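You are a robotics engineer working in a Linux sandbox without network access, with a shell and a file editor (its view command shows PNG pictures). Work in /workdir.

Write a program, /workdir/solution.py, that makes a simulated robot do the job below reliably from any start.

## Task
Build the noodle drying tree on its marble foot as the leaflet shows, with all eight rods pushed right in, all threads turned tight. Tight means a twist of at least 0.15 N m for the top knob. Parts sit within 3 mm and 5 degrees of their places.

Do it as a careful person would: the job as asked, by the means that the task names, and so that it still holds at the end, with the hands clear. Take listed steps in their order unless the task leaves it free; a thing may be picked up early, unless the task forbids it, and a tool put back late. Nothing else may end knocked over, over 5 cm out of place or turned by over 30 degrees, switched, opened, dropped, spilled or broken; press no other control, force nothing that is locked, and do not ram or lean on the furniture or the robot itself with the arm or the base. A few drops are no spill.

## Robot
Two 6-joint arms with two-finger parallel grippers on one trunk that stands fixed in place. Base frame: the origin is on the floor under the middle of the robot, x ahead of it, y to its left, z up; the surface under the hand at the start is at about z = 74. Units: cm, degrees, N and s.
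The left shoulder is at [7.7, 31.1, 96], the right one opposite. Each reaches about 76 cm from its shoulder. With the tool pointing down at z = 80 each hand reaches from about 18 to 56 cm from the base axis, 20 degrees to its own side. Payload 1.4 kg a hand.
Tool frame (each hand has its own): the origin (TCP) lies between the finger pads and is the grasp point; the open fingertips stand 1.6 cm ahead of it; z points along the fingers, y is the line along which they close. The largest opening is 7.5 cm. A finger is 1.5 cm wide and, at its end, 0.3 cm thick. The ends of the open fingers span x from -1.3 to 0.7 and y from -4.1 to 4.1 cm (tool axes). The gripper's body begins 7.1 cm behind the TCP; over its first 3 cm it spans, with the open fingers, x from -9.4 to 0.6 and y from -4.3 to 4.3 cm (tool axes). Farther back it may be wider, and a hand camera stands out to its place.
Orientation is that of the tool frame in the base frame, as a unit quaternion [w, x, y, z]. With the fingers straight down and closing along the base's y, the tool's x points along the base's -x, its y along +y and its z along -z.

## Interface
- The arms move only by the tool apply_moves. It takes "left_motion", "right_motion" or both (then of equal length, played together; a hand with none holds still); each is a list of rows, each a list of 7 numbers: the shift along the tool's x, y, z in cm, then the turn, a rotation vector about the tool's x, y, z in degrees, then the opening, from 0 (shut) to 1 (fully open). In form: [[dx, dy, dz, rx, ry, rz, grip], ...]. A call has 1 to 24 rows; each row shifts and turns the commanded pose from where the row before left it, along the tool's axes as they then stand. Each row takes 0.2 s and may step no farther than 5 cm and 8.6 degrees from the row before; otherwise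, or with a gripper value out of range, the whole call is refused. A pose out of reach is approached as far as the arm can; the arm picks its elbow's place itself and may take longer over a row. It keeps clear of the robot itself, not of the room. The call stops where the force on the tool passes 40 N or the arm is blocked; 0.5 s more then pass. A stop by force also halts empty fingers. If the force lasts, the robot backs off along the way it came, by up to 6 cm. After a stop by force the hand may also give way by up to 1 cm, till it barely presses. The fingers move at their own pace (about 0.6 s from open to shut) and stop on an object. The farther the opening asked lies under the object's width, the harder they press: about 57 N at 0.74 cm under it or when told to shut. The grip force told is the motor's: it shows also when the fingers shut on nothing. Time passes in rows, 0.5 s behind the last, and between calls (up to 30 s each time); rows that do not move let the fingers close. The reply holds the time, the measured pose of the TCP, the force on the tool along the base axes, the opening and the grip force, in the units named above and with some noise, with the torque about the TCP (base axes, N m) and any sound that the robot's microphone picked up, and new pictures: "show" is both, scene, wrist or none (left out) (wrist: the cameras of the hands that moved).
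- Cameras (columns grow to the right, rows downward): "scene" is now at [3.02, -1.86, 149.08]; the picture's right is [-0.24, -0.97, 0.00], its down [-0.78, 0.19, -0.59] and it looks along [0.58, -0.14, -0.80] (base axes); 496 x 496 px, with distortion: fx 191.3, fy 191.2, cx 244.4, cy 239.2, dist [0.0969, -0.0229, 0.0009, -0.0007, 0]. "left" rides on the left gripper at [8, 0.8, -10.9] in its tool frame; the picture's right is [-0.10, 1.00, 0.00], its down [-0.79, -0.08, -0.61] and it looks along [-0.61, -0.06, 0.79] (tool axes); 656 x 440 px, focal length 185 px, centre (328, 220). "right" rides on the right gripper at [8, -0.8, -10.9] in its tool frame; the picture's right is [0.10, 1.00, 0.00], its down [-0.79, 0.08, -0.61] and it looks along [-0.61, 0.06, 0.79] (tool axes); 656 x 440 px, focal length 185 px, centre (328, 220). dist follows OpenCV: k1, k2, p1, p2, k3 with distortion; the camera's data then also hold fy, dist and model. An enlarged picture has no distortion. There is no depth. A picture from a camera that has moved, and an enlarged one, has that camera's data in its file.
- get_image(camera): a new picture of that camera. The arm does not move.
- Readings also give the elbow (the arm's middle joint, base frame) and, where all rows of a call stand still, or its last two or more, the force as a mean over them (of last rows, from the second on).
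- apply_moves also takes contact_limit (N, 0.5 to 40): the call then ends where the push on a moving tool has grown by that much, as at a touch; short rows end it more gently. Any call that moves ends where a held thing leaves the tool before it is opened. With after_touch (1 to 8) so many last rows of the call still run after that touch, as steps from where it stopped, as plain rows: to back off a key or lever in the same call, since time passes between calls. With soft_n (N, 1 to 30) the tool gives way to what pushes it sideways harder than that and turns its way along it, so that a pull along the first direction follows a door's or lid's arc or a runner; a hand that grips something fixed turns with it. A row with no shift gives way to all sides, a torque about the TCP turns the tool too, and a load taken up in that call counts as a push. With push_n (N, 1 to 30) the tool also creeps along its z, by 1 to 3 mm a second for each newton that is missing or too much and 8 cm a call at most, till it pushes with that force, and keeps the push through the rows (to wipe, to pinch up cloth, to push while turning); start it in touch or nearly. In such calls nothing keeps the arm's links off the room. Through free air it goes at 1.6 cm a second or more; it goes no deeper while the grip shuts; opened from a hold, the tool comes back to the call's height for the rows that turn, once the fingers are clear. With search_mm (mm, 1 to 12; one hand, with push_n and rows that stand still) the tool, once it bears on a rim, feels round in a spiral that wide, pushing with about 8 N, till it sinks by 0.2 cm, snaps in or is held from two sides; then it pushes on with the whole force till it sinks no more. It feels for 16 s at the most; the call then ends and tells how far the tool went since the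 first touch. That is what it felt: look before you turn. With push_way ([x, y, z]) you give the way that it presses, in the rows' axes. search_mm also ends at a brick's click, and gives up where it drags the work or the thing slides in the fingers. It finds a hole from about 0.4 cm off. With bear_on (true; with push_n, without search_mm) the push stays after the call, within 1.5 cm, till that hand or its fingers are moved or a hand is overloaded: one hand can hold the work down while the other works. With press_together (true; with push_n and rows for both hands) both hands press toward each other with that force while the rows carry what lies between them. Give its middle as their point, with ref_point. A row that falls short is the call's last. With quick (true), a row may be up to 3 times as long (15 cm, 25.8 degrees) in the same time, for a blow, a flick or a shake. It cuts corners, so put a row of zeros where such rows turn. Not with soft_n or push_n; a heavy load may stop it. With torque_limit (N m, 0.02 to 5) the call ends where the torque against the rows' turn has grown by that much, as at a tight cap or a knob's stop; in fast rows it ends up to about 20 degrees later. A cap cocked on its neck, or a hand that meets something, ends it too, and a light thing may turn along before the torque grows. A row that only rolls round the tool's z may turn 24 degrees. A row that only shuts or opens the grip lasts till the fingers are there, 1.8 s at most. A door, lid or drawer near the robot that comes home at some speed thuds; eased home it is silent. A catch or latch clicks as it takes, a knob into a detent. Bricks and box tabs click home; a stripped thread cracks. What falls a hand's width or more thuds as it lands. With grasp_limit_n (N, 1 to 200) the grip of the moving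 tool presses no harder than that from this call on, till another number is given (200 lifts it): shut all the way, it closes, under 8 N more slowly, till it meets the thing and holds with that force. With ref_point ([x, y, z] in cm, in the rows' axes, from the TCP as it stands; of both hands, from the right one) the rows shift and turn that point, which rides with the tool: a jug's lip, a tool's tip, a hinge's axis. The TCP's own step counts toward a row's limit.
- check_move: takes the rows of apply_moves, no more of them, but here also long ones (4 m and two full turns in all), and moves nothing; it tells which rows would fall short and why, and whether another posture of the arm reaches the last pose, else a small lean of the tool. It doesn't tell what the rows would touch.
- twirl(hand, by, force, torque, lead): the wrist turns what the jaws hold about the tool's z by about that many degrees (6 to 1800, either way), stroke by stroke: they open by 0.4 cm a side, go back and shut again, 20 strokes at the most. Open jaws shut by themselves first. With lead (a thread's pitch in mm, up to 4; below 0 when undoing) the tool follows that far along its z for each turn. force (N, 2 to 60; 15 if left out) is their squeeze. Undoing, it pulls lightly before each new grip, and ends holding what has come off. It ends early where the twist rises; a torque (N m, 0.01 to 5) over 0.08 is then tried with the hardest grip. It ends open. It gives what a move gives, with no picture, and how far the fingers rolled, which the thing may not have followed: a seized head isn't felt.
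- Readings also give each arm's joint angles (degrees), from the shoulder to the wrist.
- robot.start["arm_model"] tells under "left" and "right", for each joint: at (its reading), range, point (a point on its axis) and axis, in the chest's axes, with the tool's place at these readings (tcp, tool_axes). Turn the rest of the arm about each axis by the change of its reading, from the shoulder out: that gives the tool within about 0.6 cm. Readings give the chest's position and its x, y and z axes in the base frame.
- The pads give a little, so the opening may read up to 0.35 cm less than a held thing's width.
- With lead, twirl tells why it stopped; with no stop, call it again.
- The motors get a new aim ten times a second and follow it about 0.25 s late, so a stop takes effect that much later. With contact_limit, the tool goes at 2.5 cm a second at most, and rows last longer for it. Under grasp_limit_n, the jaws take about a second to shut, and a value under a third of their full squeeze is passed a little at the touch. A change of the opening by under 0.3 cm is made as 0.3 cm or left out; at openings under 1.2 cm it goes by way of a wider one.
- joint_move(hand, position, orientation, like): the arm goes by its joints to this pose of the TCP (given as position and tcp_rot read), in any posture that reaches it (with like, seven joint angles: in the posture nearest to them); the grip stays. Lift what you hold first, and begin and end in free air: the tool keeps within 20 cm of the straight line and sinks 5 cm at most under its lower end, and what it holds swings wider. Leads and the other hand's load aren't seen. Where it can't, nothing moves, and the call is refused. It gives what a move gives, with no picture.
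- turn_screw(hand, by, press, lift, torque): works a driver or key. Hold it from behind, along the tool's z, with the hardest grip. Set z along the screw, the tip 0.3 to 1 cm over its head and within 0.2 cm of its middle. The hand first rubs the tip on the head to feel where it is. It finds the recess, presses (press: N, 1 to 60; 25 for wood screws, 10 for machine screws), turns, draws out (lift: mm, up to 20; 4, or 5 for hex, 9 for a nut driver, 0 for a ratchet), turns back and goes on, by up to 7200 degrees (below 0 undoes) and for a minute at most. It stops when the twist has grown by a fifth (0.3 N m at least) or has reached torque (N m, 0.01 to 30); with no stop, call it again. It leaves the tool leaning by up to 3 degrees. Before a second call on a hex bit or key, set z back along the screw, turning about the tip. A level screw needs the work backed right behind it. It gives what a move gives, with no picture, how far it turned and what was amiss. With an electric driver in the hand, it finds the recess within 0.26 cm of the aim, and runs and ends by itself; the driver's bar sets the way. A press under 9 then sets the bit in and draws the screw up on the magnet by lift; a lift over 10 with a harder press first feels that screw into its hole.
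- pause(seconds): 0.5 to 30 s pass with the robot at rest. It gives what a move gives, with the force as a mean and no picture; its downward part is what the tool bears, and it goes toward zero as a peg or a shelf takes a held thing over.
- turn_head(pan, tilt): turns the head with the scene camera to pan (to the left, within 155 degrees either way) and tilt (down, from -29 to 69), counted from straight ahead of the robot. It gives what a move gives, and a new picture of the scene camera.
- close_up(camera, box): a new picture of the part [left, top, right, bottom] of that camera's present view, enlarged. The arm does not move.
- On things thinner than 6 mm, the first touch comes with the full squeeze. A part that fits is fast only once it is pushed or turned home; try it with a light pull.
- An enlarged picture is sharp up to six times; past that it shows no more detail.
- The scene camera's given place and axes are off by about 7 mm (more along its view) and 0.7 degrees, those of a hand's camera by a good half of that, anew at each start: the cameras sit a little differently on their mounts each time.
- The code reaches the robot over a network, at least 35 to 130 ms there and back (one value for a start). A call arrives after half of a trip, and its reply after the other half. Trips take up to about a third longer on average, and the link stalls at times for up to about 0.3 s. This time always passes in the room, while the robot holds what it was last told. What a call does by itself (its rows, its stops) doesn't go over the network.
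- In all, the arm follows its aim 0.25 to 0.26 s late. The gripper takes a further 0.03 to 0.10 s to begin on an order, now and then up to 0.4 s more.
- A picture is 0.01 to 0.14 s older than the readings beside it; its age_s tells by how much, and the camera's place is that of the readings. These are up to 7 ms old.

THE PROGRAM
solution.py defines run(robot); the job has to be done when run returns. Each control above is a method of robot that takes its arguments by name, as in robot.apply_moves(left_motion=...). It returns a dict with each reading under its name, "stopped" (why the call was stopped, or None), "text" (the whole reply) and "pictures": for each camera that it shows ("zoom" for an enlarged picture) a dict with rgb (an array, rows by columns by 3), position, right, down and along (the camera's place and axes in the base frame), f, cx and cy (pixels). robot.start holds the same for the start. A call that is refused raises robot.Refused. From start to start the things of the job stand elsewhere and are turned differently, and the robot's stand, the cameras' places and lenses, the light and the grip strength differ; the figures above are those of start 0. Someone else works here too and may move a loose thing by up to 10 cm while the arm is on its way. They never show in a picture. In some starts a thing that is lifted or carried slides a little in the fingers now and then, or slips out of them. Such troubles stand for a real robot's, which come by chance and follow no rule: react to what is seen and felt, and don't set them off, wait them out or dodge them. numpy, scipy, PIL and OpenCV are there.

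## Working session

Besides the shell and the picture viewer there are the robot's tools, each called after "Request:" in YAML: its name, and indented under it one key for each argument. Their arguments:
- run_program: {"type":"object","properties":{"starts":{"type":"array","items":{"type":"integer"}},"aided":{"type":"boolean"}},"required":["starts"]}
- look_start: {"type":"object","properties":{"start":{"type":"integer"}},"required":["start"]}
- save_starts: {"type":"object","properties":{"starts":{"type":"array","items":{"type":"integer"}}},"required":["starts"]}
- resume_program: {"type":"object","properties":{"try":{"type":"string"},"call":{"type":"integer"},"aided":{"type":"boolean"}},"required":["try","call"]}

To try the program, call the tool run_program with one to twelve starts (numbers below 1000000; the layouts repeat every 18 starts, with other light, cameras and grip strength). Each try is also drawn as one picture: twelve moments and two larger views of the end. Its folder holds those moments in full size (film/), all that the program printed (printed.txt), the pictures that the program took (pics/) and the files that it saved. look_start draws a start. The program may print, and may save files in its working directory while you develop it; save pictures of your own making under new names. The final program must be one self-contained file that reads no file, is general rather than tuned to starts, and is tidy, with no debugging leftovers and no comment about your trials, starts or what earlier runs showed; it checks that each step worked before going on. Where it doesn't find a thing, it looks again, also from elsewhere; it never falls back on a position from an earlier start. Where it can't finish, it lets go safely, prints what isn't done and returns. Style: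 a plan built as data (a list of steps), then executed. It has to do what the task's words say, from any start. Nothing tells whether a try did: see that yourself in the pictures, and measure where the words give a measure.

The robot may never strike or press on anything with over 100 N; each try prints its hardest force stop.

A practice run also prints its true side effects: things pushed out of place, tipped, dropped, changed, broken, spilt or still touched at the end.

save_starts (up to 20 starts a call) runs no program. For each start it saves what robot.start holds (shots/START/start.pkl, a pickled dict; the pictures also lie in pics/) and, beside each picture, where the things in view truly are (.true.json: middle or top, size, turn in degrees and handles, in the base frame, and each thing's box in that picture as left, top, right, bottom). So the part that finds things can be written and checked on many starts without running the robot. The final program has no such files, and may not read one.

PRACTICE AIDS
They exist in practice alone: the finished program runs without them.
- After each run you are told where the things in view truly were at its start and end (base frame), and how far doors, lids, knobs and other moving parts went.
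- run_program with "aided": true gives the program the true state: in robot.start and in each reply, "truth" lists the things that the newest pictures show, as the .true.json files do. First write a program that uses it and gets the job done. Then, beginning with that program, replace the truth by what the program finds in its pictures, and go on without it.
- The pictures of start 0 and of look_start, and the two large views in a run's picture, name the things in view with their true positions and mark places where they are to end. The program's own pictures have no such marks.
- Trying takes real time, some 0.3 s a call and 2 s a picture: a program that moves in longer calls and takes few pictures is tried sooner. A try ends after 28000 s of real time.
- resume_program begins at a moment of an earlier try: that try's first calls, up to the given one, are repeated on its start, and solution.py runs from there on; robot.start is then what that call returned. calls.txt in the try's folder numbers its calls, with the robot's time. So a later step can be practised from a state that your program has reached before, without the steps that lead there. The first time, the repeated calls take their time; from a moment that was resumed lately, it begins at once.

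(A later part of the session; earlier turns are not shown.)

```bash
cd /workdir && ls -la . src dev runs && wc -l src/*.py && cat dev/mk.sh dev/head.py
```

```text
.:
total 88
drwxr-xr-x  9 agent agent  4096 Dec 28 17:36 .
drwxr-xr-x 22 root  root   4096 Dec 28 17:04 ..
drwxr-xr-x  2 agent agent  4096 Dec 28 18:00 __pycache__
drwxr-xr-x  2 agent agent  4096 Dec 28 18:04 dev
-rw-r--r--  1 agent agent   732 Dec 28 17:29 layouts.py
drwxr-xr-x  2 agent agent  4096 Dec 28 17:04 pics
drwxr-xr-x 10 agent agent  4096 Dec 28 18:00 runs
drwxr-xr-x 20 agent agent  4096 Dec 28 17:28 shots
-rw-r--r--  1 agent agent 47733 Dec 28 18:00 solution.py
drwxr-xr-x  2 agent agent  4096 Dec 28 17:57 src
drwxr-xr-x  3 agent agent  4096 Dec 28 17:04 start0

dev:
total 112
drwxr-xr-x 2 agent agent 4096 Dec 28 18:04 .
drwxr-xr-x 9 agent agent 4096 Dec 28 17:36 ..
-rw-r--r-- 1 agent agent 2301 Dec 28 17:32 base0.py
-rw-r--r-- 1 agent agent 2336 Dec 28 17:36 e1.py
-rw-r--r-- 1 agent agent  789 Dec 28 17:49 e2.py
-rw-r--r-- 1 agent agent 1501 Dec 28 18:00 e3.py
-rw-r--r-- 1 agent agent  915 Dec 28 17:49 e_b.py
-rw-r--r-- 1 agent agent  476 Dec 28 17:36 e_common.py
-rw-r--r-- 1 agent agent 1241 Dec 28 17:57 e_dbg.py
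-rw-r--r-- 1 agent agent  229 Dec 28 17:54 head.py
-rw-r--r-- 1 agent agent  851 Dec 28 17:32 kin0.py
-rw-r--r-- 1 agent agent 3876 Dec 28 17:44 load.py
-rwxr-xr-x 1 agent agent  215 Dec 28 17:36 mk.sh
-rw-r--r-- 1 agent agent  636 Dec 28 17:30 mont.py
-rw-r--r-- 1 agent agent 1119 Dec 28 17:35 t1.py
-rw-r--r-- 1 agent agent 1206 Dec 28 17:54 t10.py
-rw-r--r-- 1 agent agent 1309 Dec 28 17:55 t11.py
-rw-r--r-- 1 agent agent  999 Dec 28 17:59 t12.py
-rw-r--r-- 1 agent agent  359 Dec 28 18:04 t13.py
-rw-r--r-- 1 agent agent  869 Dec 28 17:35 t2.py
-rw-r--r-- 1 agent agent 1549 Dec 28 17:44 t3.py
-rw-r--r-- 1 agent agent 2411 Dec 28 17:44 t4.py
-rw-r--r-- 1 agent agent  298 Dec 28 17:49 t5.py
-rw-r--r-- 1 agent agent  833 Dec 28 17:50 t6.py
-rw-r--r-- 1 agent agent  623 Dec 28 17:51 t7.py
-rw-r--r-- 1 agent agent 2752 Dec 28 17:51 t8.py
-rw-r--r-- 1 agent agent 2562 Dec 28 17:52 t9.py
-rw-r--r-- 1 agent agent  580 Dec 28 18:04 txt.py

runs:
total 40
drwxr-xr-x 10 agent agent 4096 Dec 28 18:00 .
drwxr-xr-x  9 agent agent 4096 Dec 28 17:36 ..
drwxr-xr-x  3 agent agent 4096 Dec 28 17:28 002_start1
drwxr-xr-x  4 agent agent 4096 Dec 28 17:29 003_start0
drwxr-xr-x  4 agent agent 4096 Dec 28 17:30 004_start0
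drwxr-xr-x  4 agent agent 4096 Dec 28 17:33 005_start0
drwxr-xr-x  4 agent agent 4096 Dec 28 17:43 006_start13
drwxr-xr-x  4 agent agent 4096 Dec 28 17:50 007_start0
drwxr-xr-x  4 agent agent 4096 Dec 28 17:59 008_start0
drwxr-xr-x  4 agent agent 4096 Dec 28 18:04 009_start0

src:
total 68
drwxr-xr-x 2 agent agent 4096 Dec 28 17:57 .
drwxr-xr-x 9 agent agent 4096 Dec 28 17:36 ..
-rw-r--r-- 1 agent agent 1896 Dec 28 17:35 a_geom.py
-rw-r--r-- 1 agent agent 6244 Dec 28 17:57 b_shape.py
-rw-r--r-- 1 agent agent 3728 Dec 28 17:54 c_parts.py
-rw-r--r-- 1 agent agent 8993 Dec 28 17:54 c_view.py
-rw-r--r-- 1 agent agent 3166 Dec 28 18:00 d_kin.py
-rw-r--r-- 1 agent agent 5490 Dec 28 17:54 e_belief.py
-rw-r--r-- 1 agent agent 4068 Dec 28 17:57 f_plan.py
-rw-r--r-- 1 agent agent 5661 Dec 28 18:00 g_arm.py
-rw-r--r-- 1 agent agent 5021 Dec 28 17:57 h_cell.py
   80 src/a_geom.py
  139 src/b_shape.py
   86 src/c_parts.py
  182 src/c_view.py
   69 src/d_kin.py
  123 src/e_belief.py
   94 src/f_plan.py
  129 src/g_arm.py
  110 src/h_cell.py
 1012 total
#!/bin/bash
# usage: mk.sh main.py  -> solution.py = head + src + main
cd /workdir
( cat dev/head.py; for f in src/*.py; do echo; echo; cat $f; done; echo; cat "$@" ) > solution.py
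python3 -m py_compile solution.py
import functools
import itertools
from dataclasses import dataclass, field

import cv2
import numpy as np
from scipy.optimize import least_squares
from scipy.spatial import ConvexHull
from scipy.spatial.transform import Rotation
```

```bash
cd /workdir && cat src/a_geom.py src/b_shape.py src/c_parts.py src/c_view.py
```

```text
# ---------------------------------------------------------------- geometry

X, Y, Z = np.eye(3)


def unit(v):
    v = np.asarray(v, float)
    return v / np.maximum(np.linalg.norm(v, axis=-1, keepdims=True), 1e-12)


def rot(degrees):
    """Rotation matrix of a rotation vector given in degrees."""
    return cv2.Rodrigues(np.radians(np.asarray(degrees, float)))[0]


def rotvec(R):
    return np.degrees(Rotation.from_matrix(R[:3, :3]).as_rotvec())


def pose(p=(0, 0, 0), R=None):
    T = np.eye(4)
    T[:3, 3] = p
    if R is not None:
        T[:3, :3] = R[:3, :3]
    return T


def shift(x=0.0, y=0.0, z=0.0):
    return pose((x, y, z))


def turn(axis, degrees):
    return pose(R=rot(np.asarray(axis, float) * degrees))


def inv(T):
    return pose(-T[:3, :3].T @ T[:3, 3], T[:3, :3].T)


def apply(T, points):
    return np.asarray(points, float) @ T[:3, :3].T + T[:3, 3]


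def nudged(T, d):
    """T shifted by d[:3] and turned about its own origin by d[3:], in the outer axes."""
    return pose(T[:3, 3] + d[:3], rot(d[3:6]) @ T[:3, :3])


def offset(T, base):
    """The nudge that takes base to T."""
    return np.r_[T[:3, 3] - base[:3, 3], rotvec(T[:3, :3] @ base[:3, :3].T)]


def frame(p, z, x=X):
    """Pose at p with its z axis along z and its x axis as near to x as can be."""
    z = unit(z)
    if np.linalg.norm(np.cross(z, x)) < 1e-6:
        x = np.roll(x, 1)
    y = unit(np.cross(z, x))
    return pose(p, np.column_stack([np.cross(y, z), y, z]))


def heading(v):
    return float(np.degrees(np.arctan2(v[1], v[0])))


def level(degrees):
    return np.array([np.cos(np.radians(degrees)), np.sin(np.radians(degrees)), 0.0])


def angle(a, b):
    return float(np.degrees(np.arccos(np.clip(unit(a) @ unit(b), -1, 1))))


def wrap(degrees, period=360.0):
    return (degrees + period / 2) % period - period / 2


def norm(v):
    return float(np.linalg.norm(v))
# ---------------------------------------------------------------- shapes

class Convex:
    """The convex hull of some points, as planes."""

    def __init__(self, points):
        self.points = np.asarray(points, float)
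        planes = np.unique(ConvexHull(self.points).equations.round(6), axis=0)
        self.normals, self.offsets = planes[:, :3], planes[:, 3]
        self.low, self.high = self.points.min(axis=0), self.points.max(axis=0)

    def hides(self, points, eye, grow):
        """Which of the points it hides from the eye, when grown by so much."""
        start = points @ self.normals.T + self.offsets - grow
        rate = (eye - points) @ self.normals.T
        cross = -start / np.where(np.abs(rate) < 1e-9, 1e-9, rate)
        enter = np.where(rate < 0, cross, 0).max(axis=1)
        leave = np.where(rate >= 0, cross, 1).min(axis=1)
        return np.maximum(enter, 0) < np.minimum(leave, 1)

    def distance(self, points):
        return (points @ self.normals.T + self.offsets).max(axis=-1)


def square(side, centre=(0, 0), degrees=0.0):
    corners = [level(degrees + 45 + 90 * k)[:2] * side / np.sqrt(2) for k in range(4)]
    return np.array(corners) + centre


def circle(radius, count=16):
    return np.array([level(360 * k / count)[:2] * radius for k in range(count)])


def at_height(outline, z):
    return np.column_stack([outline, np.full(len(outline), float(z))])


def block(xs, ys, zs):
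    return Convex(list(itertools.product(xs, ys, zs)))


class Shape:
    """A rigid thing as the cameras see it: points on its edges, round flanks, solid pieces."""

    def __init__(self, spacing=0.15, bare=False):
        self.spacing, self.bare = spacing, bare
        self.edges = np.zeros((0, 4, 3))
        self.flanks = np.zeros((0, 3))
        self.solids = []

    def edge(self, a, b, face, other_face):
        count = max(2, int(norm(b - a) / self.spacing))
        rows = [[a + (b - a) * (k + 0.5) / count, unit(b - a), unit(face), unit(other_face)]
                for k in range(count)]
        self.edges = np.concatenate([self.edges, rows])

    def prism(self, outline, low, high, ends=(True, True), hollow=False):
        """The edges of an upright prism, or of a hole of that form."""
        for a, b, c in zip(outline, np.roll(outline, -1, 0), np.roll(outline, -2, 0)):
            bottom, top = at_height([a, b, c], low), at_height([a, b, c], high)
            side, following = np.cross(np.diff(top, axis=0), Z) * (-1 if hollow else 1)
            self.edge(bottom[1], top[1], side, following)
            if ends[0]:
                self.edge(bottom[0], bottom[1], side, -Z)
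            if ends[1]:
                self.edge(top[0], top[1], side, Z)
        return self

    def solid(self, outline, low, high):
        self.solids.append(Convex(np.vstack([at_height(outline, low), at_height(outline, high)])))
        return self

    def walls(self, outline, hole, low, high):
        """Solid pieces between an outline and a square hole in it."""
        for a, b in zip(hole, np.roll(hole, -1, 0)):
            out = unit(a + b - 2 * hole.mean(axis=0))
            depth = (outline - a) @ out
            points = list(outline[depth > 0])
            for p, q, u, v in zip(outline, np.roll(outline, -1, 0), depth, np.roll(depth, -1)):
                if u * v < 0:
                    points.append(p + (q - p) * u / (u - v))
            self.solid(np.array(points), low, high)
        return self

    def ring(self, T, radius, slopes, count=28):
        """A circular edge about T's z between two faces, given as (outward, upward) normals."""
        rows = []
        for k in range(count):
            out = level(360 * k / count)
            faces = [unit(out * r + Z * z) for r, z in slopes]
            rows.append(np.array([out * radius, np.cross(Z, out), *faces]) @ T[:3, :3].T)
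            rows[-1][0] += T[:3, 3]
        self.edges = np.concatenate([self.edges, rows])
        return self

    def lathe(self, profile, rims=()):
        """A round body about z from (radius, height) points, with edges at the named ones."""
        profile = np.array(profile, float)
        steps = np.diff(profile, axis=0)
        faces = [(0, -1)] + [(dz, -dr) for dr, dz in steps] + [(0, 1)]
        for k in rims:
            self.ring(shift(z=profile[k, 1]), profile[k, 0], faces[k:k + 2])
        for (r, z), (dr, dz) in zip(profile, steps):
            if dz > 0:
                count = max(1, int(dz / self.spacing))
                part = (np.arange(count) + 0.5) / count
                rows = np.column_stack([r + dr * part, z + dz * part, np.full(count, dr / dz)])
                self.flanks = np.vstack([self.flanks, rows])
                self.solids.append(Convex(np.vstack([at_height(circle(r), z),
                                                     at_height(circle(r + dr), z + dz)])))
        return self

    def outline(self, eye):
        """Points and tangents of the edges that face an eye given in the shape's own frame."""
        points, tangents, first, second = self.edges.transpose(1, 0, 2)
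        sight = unit(eye - points)
        facing = np.sort([(sight * first).sum(1), (sight * second).sum(1)], axis=0)
        shown = (facing[1] > 0.1) & ((facing[0] < 0.02) | (facing[0] > 0.1))
        points, tangents = [points[shown]], [tangents[shown]]
        radius, height, slope = self.flanks.T
        cosine = (radius + slope * (eye[2] - height)) / max(norm(eye[:2]), 1e-6)
        real = np.abs(cosine) < 0.97
        for side in (-1, 1):
            phi = np.arctan2(eye[1], eye[0]) + side * np.arccos(cosine[real])
            out = np.column_stack([np.cos(phi), np.sin(phi), 0 * phi])
            points.append(out * radius[real, None] + height[real, None] * Z)
            tangents.append(unit(out * slope[real, None] + Z))
        return np.vstack(points), np.vstack(tangents)

    def hides(self, T, points, eye, grow):
        back = inv(T)
        points, eye = apply(back, points), apply(back, eye)
        hidden = np.zeros(len(points), bool)
        for solid in self.solids:
            hidden |= solid.hides(points, eye, grow)
        return hidden

    def corners(self):
        return np.vstack([solid.points for solid in self.solids])
# ---------------------------------------------------------------- the parts and the hand

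TABLE = 74.0
FOOT_HEIGHT, POST_HOLE_DEPTH, STICK_HOLE_DEPTH = 3.2, 2.5, 2.0
STICK_HOLE = (5.0, -5.0)
SHOULDER, POST_TOP, POST_LENGTH = 15.0, 23.7, 24.9
HUB_HEIGHT, SPACER_HEIGHT, KNOB_HEIGHT = 2.6, 3.4, 3.4
ROD_LENGTH, ROD_DEPTH = 14.0, 1.8


def foot_shape():
    """Origin in the middle of the top face."""
    shape = Shape(0.3).prism(square(15), -FOOT_HEIGHT, 0)
    shape.walls(square(15), square(2.48), -FOOT_HEIGHT, 0)
    shape.spacing = 0.12
    shape.prism(square(2.48), -POST_HOLE_DEPTH, 0, (False, True), hollow=True)
    return shape.prism(square(1.09, STICK_HOLE), -STICK_HOLE_DEPTH, 0, (False, True), hollow=True)


def stick_shape():
    """Origin at the blue end."""
    shape = Shape(0.15).prism(square(1), 0.15, 11).prism(square(0.97), 11, 14, (False, True))
    return shape.prism(square(0.7), 0, 0, (True, False)).solid(square(1), 0.1, 14)


def post_shape():
    """Origin at the thick end."""
    shape = Shape(0.2).prism(square(2.4), 0, SHOULDER).solid(square(2.4), 0, SHOULDER)
    shape.spacing = 0.12
    shape.prism(square(1.6), SHOULDER, POST_TOP - 0.25, (False, True))
    shape.solid(square(1.6), SHOULDER, POST_TOP - 0.2)
    return shape.lathe([(0.4, POST_TOP), (0.4, POST_LENGTH)], rims=(1,))


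def hub_shape(hole_turn):
    """Origin in the middle of the underside; the rods' holes face along x and y."""
    outline = np.array([apply(turn(Z, 90 * k), (3, y, 0))[:2] for k in range(4) for y in (-1.8, 1.8)])
    hole = square(1.66, degrees=hole_turn)
    shape = Shape(0.15).prism(outline, 0, HUB_HEIGHT).prism(hole, 0, HUB_HEIGHT, hollow=True)
    for k in range(4):
        mouth = frame(level(90 * k) * 3 + Z * HUB_HEIGHT / 2, level(90 * k))
        shape.ring(mouth, 0.52, [(0, 1), (0, -1)])
    return shape.walls(outline, hole, 0, HUB_HEIGHT)


def spacer_shape():
    shape = Shape(0.1).prism(square(2.57), 0, SPACER_HEIGHT)
    shape.prism(square(1.67), 0, SPACER_HEIGHT, hollow=True)
    return shape.walls(square(2.57), square(1.67), 0, SPACER_HEIGHT)


def knob_shape():
    profile = [(1.3, 0), (1.3, 1.3), (1.5, 1.55), (1.66, 2.55), (0.86, KNOB_HEIGHT)]
    return Shape(0.08).lathe(profile, rims=(0, 2, 3, 4))


def rod_shape():
    profile = [(0.38, 0), (0.5, 0.12), (0.5, ROD_LENGTH - 0.12), (0.38, ROD_LENGTH)]
    return Shape(0.2).lathe(profile, rims=(0, 3))


SHAPES = {'foot': foot_shape(), 'stick': stick_shape(), 'post': post_shape(),
          'dark hub': hub_shape(0), 'spacer': spacer_shape(), 'red hub': hub_shape(45),
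          'knob': knob_shape(), 'rod': rod_shape()}

OPEN = 7.5
FINGER_SECTIONS = [(1.6, -0.6, 0, 0.3), (0.9, -1.0, 0, 0.4), (-1.1, -2.8, 0.05, 0.75),
                   (-4.0, -5.6, 0.2, 1.95), (-6.5, -9.4, 0.3, 2.9)]
FINGER_EDGES = [((0.58, 0.33, 1.2), (0.59, 0.70, -0.9)), ((0.63, 1.03, -1.9), (0.64, 2.16, -4.6)),
                ((-0.95, -0.04, 0.9), (-4.15, 0.16, -2.6)), ((0.58, 0.04, 1.6), (0.58, 0.18, 1.6))]


@functools.cache
def gripper_shape(gap):
    """The gripper in the tool frame: the fingers' outlines and all that blocks a view."""
    shape = Shape(0.12, bare=True)
    for side in (-1, 1):
        for a, b in np.add(FINGER_EDGES, (0, gap / 2, 0)) * (1, side, 1):
            shape.edge(a, b, X - Z, Z - X)
        for pair in zip(FINGER_SECTIONS, FINGER_SECTIONS[1:]):
            shape.solids.append(Convex([(x, side * (gap / 2 + y), z) for z, back, *ys in pair
                                        for x in (back, 0.65) for y in ys]))
    half = max(4.3, gap / 2 + 2.9)
    shape.solids.append(block((-9.4, 0.65), (-half, half), (-9.8, -6.3)))
    shape.solids.append(block((-7.4, -1.4), (-3, 3), (-22, -9.8)))
    return shape
# ---------------------------------------------------------------- pictures and edge fitting

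class View:
    """A picture, the pose of its camera and the things that may stand in its way."""

    def __init__(self, picture, camera, screens=()):
        self.rgb = np.ascontiguousarray(picture['rgb'])
        self.f, self.centre = picture['f'], np.array([picture['cx'], picture['cy']]) - 0.5
        self.camera, self.screens = camera, list(screens)
        self.size = np.array(self.rgb.shape[1::-1])
        self.slopes = {}

    def project(self, points):
        local = apply(inv(self.camera), points)
        return local[..., :2] / np.maximum(local[..., 2:], 0.5) * self.f + self.centre

    def ray(self, pixel):
        local = np.concatenate([(pixel - self.centre) / self.f, np.ones_like(pixel[..., :1])], -1)
        return unit(local @ self.camera[:3, :3].T)

    def at_level(self, pixel, z):
        ray, eye = self.ray(np.asarray(pixel, float)), self.camera[:3, 3]
        return eye + ray * (z - eye[2]) / ray[..., 2:]

    def inside(self, pixels, margin=3):
        return np.all((pixels > margin) & (pixels < self.size - 1 - margin), axis=-1)

    def slope(self, blur):
        """The picture's gradients along columns and rows, in lightness and two colour axes."""
        if blur not in self.slopes:
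            smooth = cv2.GaussianBlur(self.rgb.astype(np.float32), (0, 0), blur)
            mix = np.array([[0.33, 0.34, 0.33], [0.9, -0.9, 0], [0.4, 0.4, -0.8]], np.float32)
            tones = np.log(smooth + 35) @ mix.T * (100 * blur)
            self.slopes[blur] = [cv2.Sobel(tones, -1, *order, scale=1 / 8)
                                 for order in ((1, 0), (0, 1))]
        return self.slopes[blur]

    def strength(self, pixels, normals, blur, along=(0,)):
        """How clearly an edge with the given normal runs through each pixel (rows of pixels)."""
        nx, ny = normals[..., 0, None], normals[..., 1, None]
        tangents = normals[..., ::-1] * (-1, 1)
        gx = gy = 0
        for step in along:
            at = (pixels + tangents * step).astype(np.float32)
            columns, rows = (cv2.remap(s, at, None, cv2.INTER_LINEAR) for s in self.slope(blur))
            gx, gy = gx + columns / len(along), gy + rows / len(along)
        across = np.linalg.norm(gx * nx + gy * ny, axis=-1)
        return np.maximum(across - np.linalg.norm(gy * nx - gx * ny, axis=-1), 0)

    def visible(self, shape, T):
        """The edge points of a shape at T that show in this picture, with their tangents."""
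        eye = self.camera[:3, 3]
        points, tangents = shape.outline(apply(inv(T), eye))
        keep = self.inside(self.project(apply(T, points)))
        points, tangents = points[keep], tangents[keep]
        own = [] if shape.bare else [(shape, T, -0.015)]
        for screen, place, grow in own + self.screens:
            keep = ~screen.hides(place, apply(T, points), eye, grow)
            points, tangents = points[keep], tangents[keep]
        return points, tangents

    def trace(self, T, points, tangents):
        """Pixels of edge points and the edges' normals there."""
        pixels = self.project(apply(T, points))
        run = unit(self.project(apply(T, points + 0.01 * tangents)) - pixels)
        return pixels, run[:, ::-1] * (1, -1)

    def rates(self, T, points, normals):
        """Pixels that edge points move along their normals for each unit of a nudge of T."""
        world = apply(T, points)
        local = apply(inv(self.camera), world)
        push = np.column_stack([normals, -(normals * local[:, :2]).sum(1) / local[:, 2]])
        push = (push * self.f / local[:, 2:]) @ self.camera[:3, :3].T
        return np.hstack([push, np.radians(np.cross(world - T[:3, 3], push))])


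def nearest_edges(view, pixels, normals, reach):
    """Distance along each normal to the likeliest edge, and a weight for it."""
    span = int(np.ceil(2.5 * reach)) + 1
    steps = np.arange(-span, span + 1.0)
    lines = pixels[:, None] + normals[:, None] * steps[:, None]
    blur = 1.0 if reach < 5 else 1.8
    power = view.strength(lines, normals[:, None], blur, (-2, 0, 2))
    left, mid, right = power[:, :-2], power[:, 1:-1], power[:, 2:]
    peak = (mid > left) & (mid >= right)
    place = steps[1:-1] + 0.5 * (left - right) / np.minimum(left - 2 * mid + right, -1e-6) * peak
    weight = peak * mid ** 2 / (mid ** 2 + 2.0 ** 2)
    liking = weight * mid ** 0.3 * np.exp(-0.5 * (place / reach) ** 2)
    rows, best = np.arange(len(pixels)), liking.argmax(axis=1)
    return place[rows, best], weight[rows, best]


@dataclass
class Fit:
    pose: np.ndarray
    information: np.ndarray
    support: float
    count: int


def spread(shifts, turns, axes=None):
    """Information matrix for standard deviations in cm and degrees along some axes."""
    deviations = np.r_[np.broadcast_to(shifts, 3), np.broadcast_to(turns, 3)]
    both = np.kron(np.eye(2), np.eye(3) if axes is None else axes[:3, :3])
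    return both @ np.diag(deviations ** -2.0) @ both.T


def refine(views, shape, T, prior, belief, reaches=(8, 5, 3, 2, 1.2, 1.0)):
    """Fit a shape's pose to the edges in the views, starting at T and drawn toward prior."""
    information, support, count = np.zeros((6, 6)), 0.0, 0
    for reach in reaches:
        rates, gaps, weights = [], [], []
        for view in views:
            points, tangents = view.visible(shape, T)
            if len(points):
                pixels, normals = view.trace(T, points, tangents)
                gap, weight = nearest_edges(view, pixels, normals, reach)
                rates.append(view.rates(T, points, normals))
                gaps.append(gap)
                weights.append(weight)
        if not rates:
            return Fit(T, np.zeros((6, 6)), 0.0, 0)
        rates, gaps, weights = np.vstack(rates), np.concatenate(gaps), np.concatenate(weights)
        step, drift, count = np.zeros(6), offset(T, prior), len(gaps)
        for _ in range(4):
            trust = weights / (1 + ((gaps - rates @ step) / (0.7 * reach)) ** 2) ** 2
            scaled = rates * (trust * min(0.25, 25 / count) / (0.5 * reach) ** 2)[:, None]
            information = scaled.T @ rates
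            step = np.linalg.solve(information + belief, scaled.T @ gaps - belief @ drift)
        T = nudged(T, step)
        support = float(np.mean(weights * np.exp(-0.5 * ((gaps - rates @ step) / 1.2) ** 2)))
    return Fit(T, information, support, count)


def edge_scores(view, shape, T, nudges, blur):
    """How well the shape's edges are borne out by the picture after each of some nudges."""
    points, tangents = view.visible(shape, T)
    some = slice(None, None, max(1, len(points) // 100))
    points, tangents = points[some], tangents[some]
    if not len(points):
        return np.zeros(len(nudges))
    arms = points @ T[:3, :3].T
    moved = np.einsum('kij,nj->kni', Rotation.from_rotvec(nudges[:, 3:], degrees=True).as_matrix(), arms)
    pixels = view.project(moved + T[:3, 3] + nudges[:, None, :3])
    power = view.strength(pixels, view.trace(T, points, tangents)[1][None], blur)
    return (power / (power + 3.0)).mean(axis=1)


def locate(views, shape, prior, doubt, tries=4):
    """The best fit of a shape within about three standard deviations of a prior pose."""
    belief, root = np.linalg.inv(doubt), np.linalg.cholesky(doubt)
    draws = np.random.default_rng(0).normal(size=(1500, 6))
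    draws[0] = 0

    def scores(T, nudges, blur):
        away = np.einsum('ki,ij,kj->k', *(lambda d: (d, belief, d))(nudges + offset(T, prior)))
        return np.mean([edge_scores(v, shape, T, nudges, blur) for v in views], axis=0) - 0.002 * away

    width = 0.0
    for view in views:
        points, tangents = view.visible(shape, prior)
        if len(points):
            rates = view.rates(prior, points, view.trace(prior, points, tangents)[1])
            width = max(width, float(np.sqrt(((rates @ root) ** 2).sum(axis=1).mean())))
    blur = 6.0 if width > 16 else 3.0 if width > 5 else 1.8
    nudges = 1.3 * draws @ root.T
    fits = []
    for k in np.argsort(-scores(prior, nudges, blur))[:tries]:
        T = nudged(prior, nudges[k])
        for scale, finer in ((0.4, max(blur / 2, 1.8)), (0.15, 1.8)):
            near = scale * draws[:300] @ root.T
            T = nudged(T, near[scores(T, near, finer).argmax()])
        fits.append(refine(views, shape, T, prior, belief, (6, 4, 2.5, 1.5) if width > 5 else (3, 2)))
    best = max(fits, key=lambda f: f.support - 0.002 * offset(f.pose, prior) @ belief @ offset(f.pose, prior))
    return refine(views, shape, best.pose, prior, belief, (2, 1.2, 1.0))


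def unbiased(fit, prior, doubt):
    """The fit with the prior's pull taken out, for a filter that holds that prior itself."""
    pull = np.linalg.solve(doubt, offset(fit.pose, prior))
    step = np.linalg.solve(fit.information + 0.05 * np.linalg.inv(doubt), pull)
    return Fit(nudged(fit.pose, step), fit.information, fit.support, fit.count)
```

```bash
cd /workdir && cat src/d_kin.py src/e_belief.py src/f_plan.py
```

```text
# ---------------------------------------------------------------- the arms' kinematics

SIDE = {'left': 1, 'right': -1}
UPPER_ARM, FOREARM, WRIST, HAND = 26.4, (24.5, 6.0), 7.4, (16.63, 4.4)
JOINT_LOW = np.array([-148, -88, 2, -88, 2, -118.0])
JOINT_HIGH = np.array([173, 118, 175, 88, 178, 118.0])
TOOL_AXES = np.array([[0, 0, 1], [0, 1, 0], [-1, 0, 0.0]])
DOWN = np.diag([-1.0, 1.0, -1.0])


def arm_base(hand):
    return np.array([6.0, 30.0 * SIDE[hand], 96.0])


def links(hand, q):
    """The frames after each of the six joints, and the tool's."""
    side = SIDE[hand]
    joints = [(arm_base(hand), -side * Z, q[0]), ((2, 0, 0), Y, q[1]),
              ((0, 0, UPPER_ARM), Y, q[2] - 90), ((FOREARM[0], 0, FOREARM[1]), Y, q[3]),
              ((WRIST, 0, 0), side * Z, q[4] - 90), ((0, 0, 0), -side * X, q[5])]
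    frames = [np.eye(4)]
    for place, axis, degrees in joints:
        frames.append(frames[-1] @ pose(place, rot(axis * degrees)))
    return frames[1:] + [frames[-1] @ pose((HAND[0], 0, -HAND[1]), TOOL_AXES)]


def joint_axes(hand):
    side = SIDE[hand]
    return np.array([-side * Z, Y, Y, Y, side * Z, -side * X])


def joints_for(hand, T):
    """Joint angles that put the tool at T; beyond the arm's length the elbow's goes negative."""
    side = SIDE[hand]
    wrist = apply(T, (-HAND[1], 0, -HAND[0])) - arm_base(hand)
    swing = heading(wrist)
    axes = rot(-swing * Z) @ T[:3, :3] @ TOOL_AXES.T
    pitch = wrap(np.degrees(np.arctan2(-axes[2, 0], axes[0, 0])) - 45) + 45
    yaw = np.degrees(np.arcsin(np.clip(axes[1, 0], -1, 1)))
    roll = np.degrees(np.arctan2(-axes[1, 2], axes[1, 1]))
    out = np.hypot(wrist[0], wrist[1]) - 2 - WRIST * np.cos(np.radians(pitch))
    up = wrist[2] + WRIST * np.sin(np.radians(pitch))
    span, fore = np.hypot(out, up), np.hypot(*FOREARM)
    bend = np.arccos(np.clip((span ** 2 - UPPER_ARM ** 2 - fore ** 2) / (2 * UPPER_ARM * fore), -1, 1))
    shoulder = np.degrees(np.arctan2(out, up) - np.arctan2(fore * np.sin(bend),
                                                           UPPER_ARM + fore * np.cos(bend)))
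    elbow = np.degrees(bend + np.arctan2(FOREARM[1], FOREARM[0]))
    elbow -= 20 * max(0.0, span - UPPER_ARM - fore)
    return np.array([-side * swing, shoulder, elbow, pitch - shoulder - elbow + 90,
                     90 + side * yaw, -side * roll])


def slack(hand, T):
    """Degrees that the joints have to spare at this tool pose; the elbow is to stay bent."""
    q = joints_for(hand, T)
    return float(min((q - JOINT_LOW).min(), (JOINT_HIGH - q).min(), (q[2] - 28) / 2,
                     q[4] - 12, 168 - q[4]))


def aimed(p, bearing=0.0, pitch=0.0, roll=0.0):
    """Tool pose at p: fingers down, raised by pitch toward the bearing, then rolled."""
    return pose(p, rot(Z * bearing) @ rot(-Y * pitch) @ DOWN @ rot(Z * roll))


def jacobian(hand, q, point):
    """Motion of a point that rides with the tool, in metres and radians, per radian of each joint."""
    frames = np.array(links(hand, q)[:6])
    axes = np.einsum('kij,kj->ki', frames[:, :3, :3], joint_axes(hand))
    return np.hstack([np.cross(axes, point - frames[:, :3, 3]) / 100, axes]).T
# ---------------------------------------------------------------- what is known, and how well

LINK_MASSES = [(1, (0, 0, 13), 1.3), (2, (12, 0, 4), 1.0), (3, (4, 0, 2), 0.45),
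               (4, (2, 0, 0), 0.4), (5, (8, 0, -1), 0.8)]
ARM_DOUBT = np.r_[0.6, 1.0, 1.2, 2.5, 2.0, 3.0, [0.35] * 3, [0.3] * 3, 0.05, 0.1, 0.3, 0.3]
USUAL_SAG = np.array([0.05, 0.15, 0.45, 0.45])
PICTURE_DOUBT = np.r_[[0.05] * 3, [0.15] * 3]


def mount(hand):
    """Where a hand's camera is meant to sit in the tool frame."""
    side = SIDE[hand]
    return frame((8, 0.8 * side, -10.9), (-0.6085, -0.0596 * side, 0.791), (-0.0975 * side, 0.995, 0))


def stated_camera(picture):
    return frame(picture['position'], picture['along'], np.array(picture['right'], float))


def gravity_torques(hand, q):
    frames = np.array(links(hand, q)[:6])
    axes = np.einsum('kij,kj->ki', frames[:, :3, :3], joint_axes(hand))
    torques = np.zeros(6)
    for link, centre, mass in LINK_MASSES:
        levers = apply(frames[link], centre) - frames[:link + 1, :3, 3]
        torques[:link + 1] += (np.cross(levers, -0.0981 * mass * Z) * axes[:link + 1]).sum(axis=1)
    return torques


def joint_errors(hand, q, errors):
    return errors[:6] + np.r_[0, errors[12:], 0] * gravity_torques(hand, q)


class Belief:
    """A Kalman filter over the errors of arms and cameras and the poses of the things."""

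    def __init__(self):
        self.values, self.slots, self.cov = {}, {}, np.zeros((0, 0))
        for hand in SIDE:
            self.put(hand, np.r_[np.zeros(12), USUAL_SAG], np.diag(ARM_DOUBT ** 2))
        self.put('scene', np.zeros(6), np.linalg.inv(spread((0.5, 0.5, 0.9), 0.5)))

    def __getitem__(self, name):
        return self.values[name]

    def __contains__(self, name):
        return name in self.values

    def put(self, name, value, cov):
        """Enter something anew, unrelated to all else."""
        if name not in self.slots:
            self.slots[name] = slice(len(self.cov), len(self.cov) + len(cov))
            self.cov = np.pad(self.cov, (0, len(cov)))
        slot = self.slots[name]
        self.cov[slot], self.cov[:, slot] = 0, 0
        self.values[name], self.cov[slot, slot] = value, cov

    def loosen(self, name, information):
        slot = self.slots[name]
        self.cov[slot, slot] += np.linalg.inv(information)

    def correct(self, rates, miss, information, noise):
        """Take in a measurement; its information matrix may be singular."""
        shared = self.cov @ rates.T
        expected = rates @ shared + noise
        gain = shared @ information @ np.linalg.inv(np.eye(len(miss)) + expected @ information)
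        step = gain @ miss
        self.cov -= gain @ shared.T
        self.cov = (self.cov + self.cov.T) / 2
        for name, value in self.values.items():
            part = step[self.slots[name]]
            self.values[name] = nudged(value, part) if value.ndim == 2 else value + part

    def tool(self, hand, reading, errors=None):
        """The true pose of a tool whose motors read the given pose."""
        errors = self[hand] if errors is None else errors
        q = joints_for(hand, reading)
        return links(hand, q + joint_errors(hand, q, errors))[-1]

    def reading(self, hand, T):
        """What the motors read when the tool truly is at T."""
        q = joints_for(hand, T)
        return links(hand, q - joint_errors(hand, q, self[hand]))[-1]

    def mounted(self, hand):
        return nudged(mount(hand), self[hand][6:12])

    def camera(self, source, stated, errors=None):
        errors = self[source] if errors is None else errors
        if source == 'scene':
            return stated @ nudged(np.eye(4), errors)
        tool = self.tool(source, stated @ inv(mount(source)), errors)
        return tool @ nudged(mount(source), errors[6:12])

    def sighting(self, source, stated, name):
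        """How the seen pose of a thing depends on the unknowns, and a picture's own noise."""
        T, camera = self[name], self.camera(source, stated)
        rates = np.zeros((6, len(self.cov)))
        rates[:, self.slots[name]] = np.eye(6)
        for k, step in enumerate(0.01 * np.eye(len(self[source]))):
            moved = camera @ inv(self.camera(source, stated, self[source] + step)) @ T
            rates[:, self.slots[source].start + k] = offset(moved, T) / 0.01
        lever = np.eye(6)
        lever[:3, 3:] = np.radians(np.cross(np.eye(3), T[:3, 3] - camera[:3, 3]).T)
        return rates, lever @ np.diag(PICTURE_DOUBT ** 2) @ lever.T

    def doubt(self, source, stated, name):
        """Covariance of where a thing will show for a camera."""
        rates, noise = self.sighting(source, stated, name)
        return rates @ self.cov @ rates.T + noise

    def saw(self, source, stated, name, fit):
        rates, noise = self.sighting(source, stated, name)
        self.correct(rates, offset(fit.pose, self[name]), fit.information, noise)

    def saw_fingers(self, hand, fit):
        """Take in where the fingers showed, in the tool frame as the camera was believed to sit."""
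        camera, rates = self.mounted(hand), np.zeros((6, len(self.cov)))
        for k, step in enumerate(0.01 * np.eye(6)):
            moved = camera @ inv(nudged(camera, step))
            rates[:, self.slots[hand].start + 6 + k] = offset(moved, np.eye(4)) / 0.01
        noise = np.linalg.inv(spread((0.04, 0.01, 0.06), 0.3))
        self.correct(rates, offset(fit.pose, np.eye(4)), fit.information, noise)
# ---------------------------------------------------------------- room for the arms

ARM_SOLIDS = [(1, block((-4.5, 4.5), (-5.5, 5.5), (0, 31))), (2, block((-4, 28), (-4.5, 4.5), (0.5, 10.5))),
              (3, block((-4, 11), (-4.5, 4.5), (-4, 7.5)))]
CAMERA_SOLIDS = [block((6.6, 10), (-2.2, 2.2), (-14, -10.6)), block((-2, 7), (-1.4, 1.4), (-13, -11.8))]


def surface_points(solids, spacing=1.0):
    """Points along the lines between each solid's corners."""
    points = []
    for solid in solids:
        for a, b in itertools.combinations(solid.points, 2):
            points.append(np.linspace(a, b, 2 + int(norm(b - a) / spacing)))
    points = np.vstack(points)
    return points[np.unique((points / (0.7 * spacing)).round(), axis=0, return_index=True)[1]]


@functools.cache
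def part_points(kind):
    return surface_points(SHAPES[kind].solids, 1.5 if kind == 'foot' else 0.6)


class Body:
    """An arm with its hand at one opening and what it holds, as convex pieces."""

    def __init__(self, hand, gap, load=None):
        self.hand = hand
        self.pieces = ARM_SOLIDS + [(6, s) for s in gripper_shape(round(gap, 1)).solids + CAMERA_SOLIDS]
        if load is not None:
            kind, grip = load
            self.pieces = self.pieces + [(6, Convex(apply(grip, SHAPES[kind].corners())))]
        self.reach = np.vstack([solid.points for link, solid in self.pieces if link == 6])

    def clearance(self, q, obstacles):
        frames = links(self.hand, q)
        least = apply(frames[6], self.reach)[:, 2].min() - TABLE
        local = {link: apply(inv(frames[link]), obstacles) for link in (1, 2, 3, 6)}
        for link, solid in self.pieces:
            points = local[link]
            near = points[np.all((points > solid.low - least) & (points < solid.high + least), axis=1)]
            if len(near):
                least = min(least, solid.distance(near).min())
        return float(least)

    def points(self, q):
        frames = links(self.hand, q)
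        return np.vstack([apply(frames[link], surface_points([solid], 2.5)) for link, solid in self.pieces])


def joint_steps(a, b, degrees):
    travel = np.abs(b - a) @ (1.6, 1.4, 1.2, 0.8, 0.7, 0.5)
    return np.linspace(a, b, 2 + int(travel / degrees))[1:]


def route(body, start, goal, obstacles, margin=2.5):
    """Corners of a free way in joint space, or None."""
    margins = [min(margin, body.clearance(q, obstacles) - 0.15) for q in (start, goal)]

    def free(a, b):
        for q in joint_steps(a, b, 2.5):
            near = [m + 0.08 * np.abs(q - end).sum() for m, end in zip(margins, (start, goal))]
            if body.clearance(q, obstacles) < min(margin, *near):
                return False
        return True

    if free(start, goal):
        return [start, goal]
    rng = np.random.default_rng(1)
    low = np.maximum(np.minimum(start, goal) - (25, 35, 35, 45, 45, 60), JOINT_LOW + (6, 6, 20, 6, 12, 6))
    high = np.minimum(np.maximum(start, goal) + (25, 15, 25, 35, 45, 60), JOINT_HIGH - (6, 6, 20, 6, 12, 6))
    trees = [[[start]], [[goal]]]
    for turn_number in range(1200):
        own, other = trees[turn_number % 2], trees[1 - turn_number % 2]
        target = rng.uniform(low, high)
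        branch = min(own, key=lambda way: norm(way[-1] - target))
        q = branch[-1] + (target - branch[-1]) * min(1, rng.uniform(8, 45) / norm(target - branch[-1]))
        if free(branch[-1], q):
            own.append(branch + [q])
            meeting = min(other, key=lambda way: norm(way[-1] - q))
            if free(q, meeting[-1]):
                way = own[-1] + meeting[::-1]
                return straightened(way[::-1] if turn_number % 2 else way, free)
    return None


def straightened(way, free):
    for _ in range(3):
        way = [way[0]] + [q for a, b in zip(way, way[1:]) for q in ((a + b) / 2, b)]
        kept, k = [way[0]], 0
        while k < len(way) - 1:
            k = next(j for j in range(len(way) - 1, k, -1) if j == k + 1 or free(way[k], way[j]))
            kept.append(way[k])
        way = kept
    return way
```

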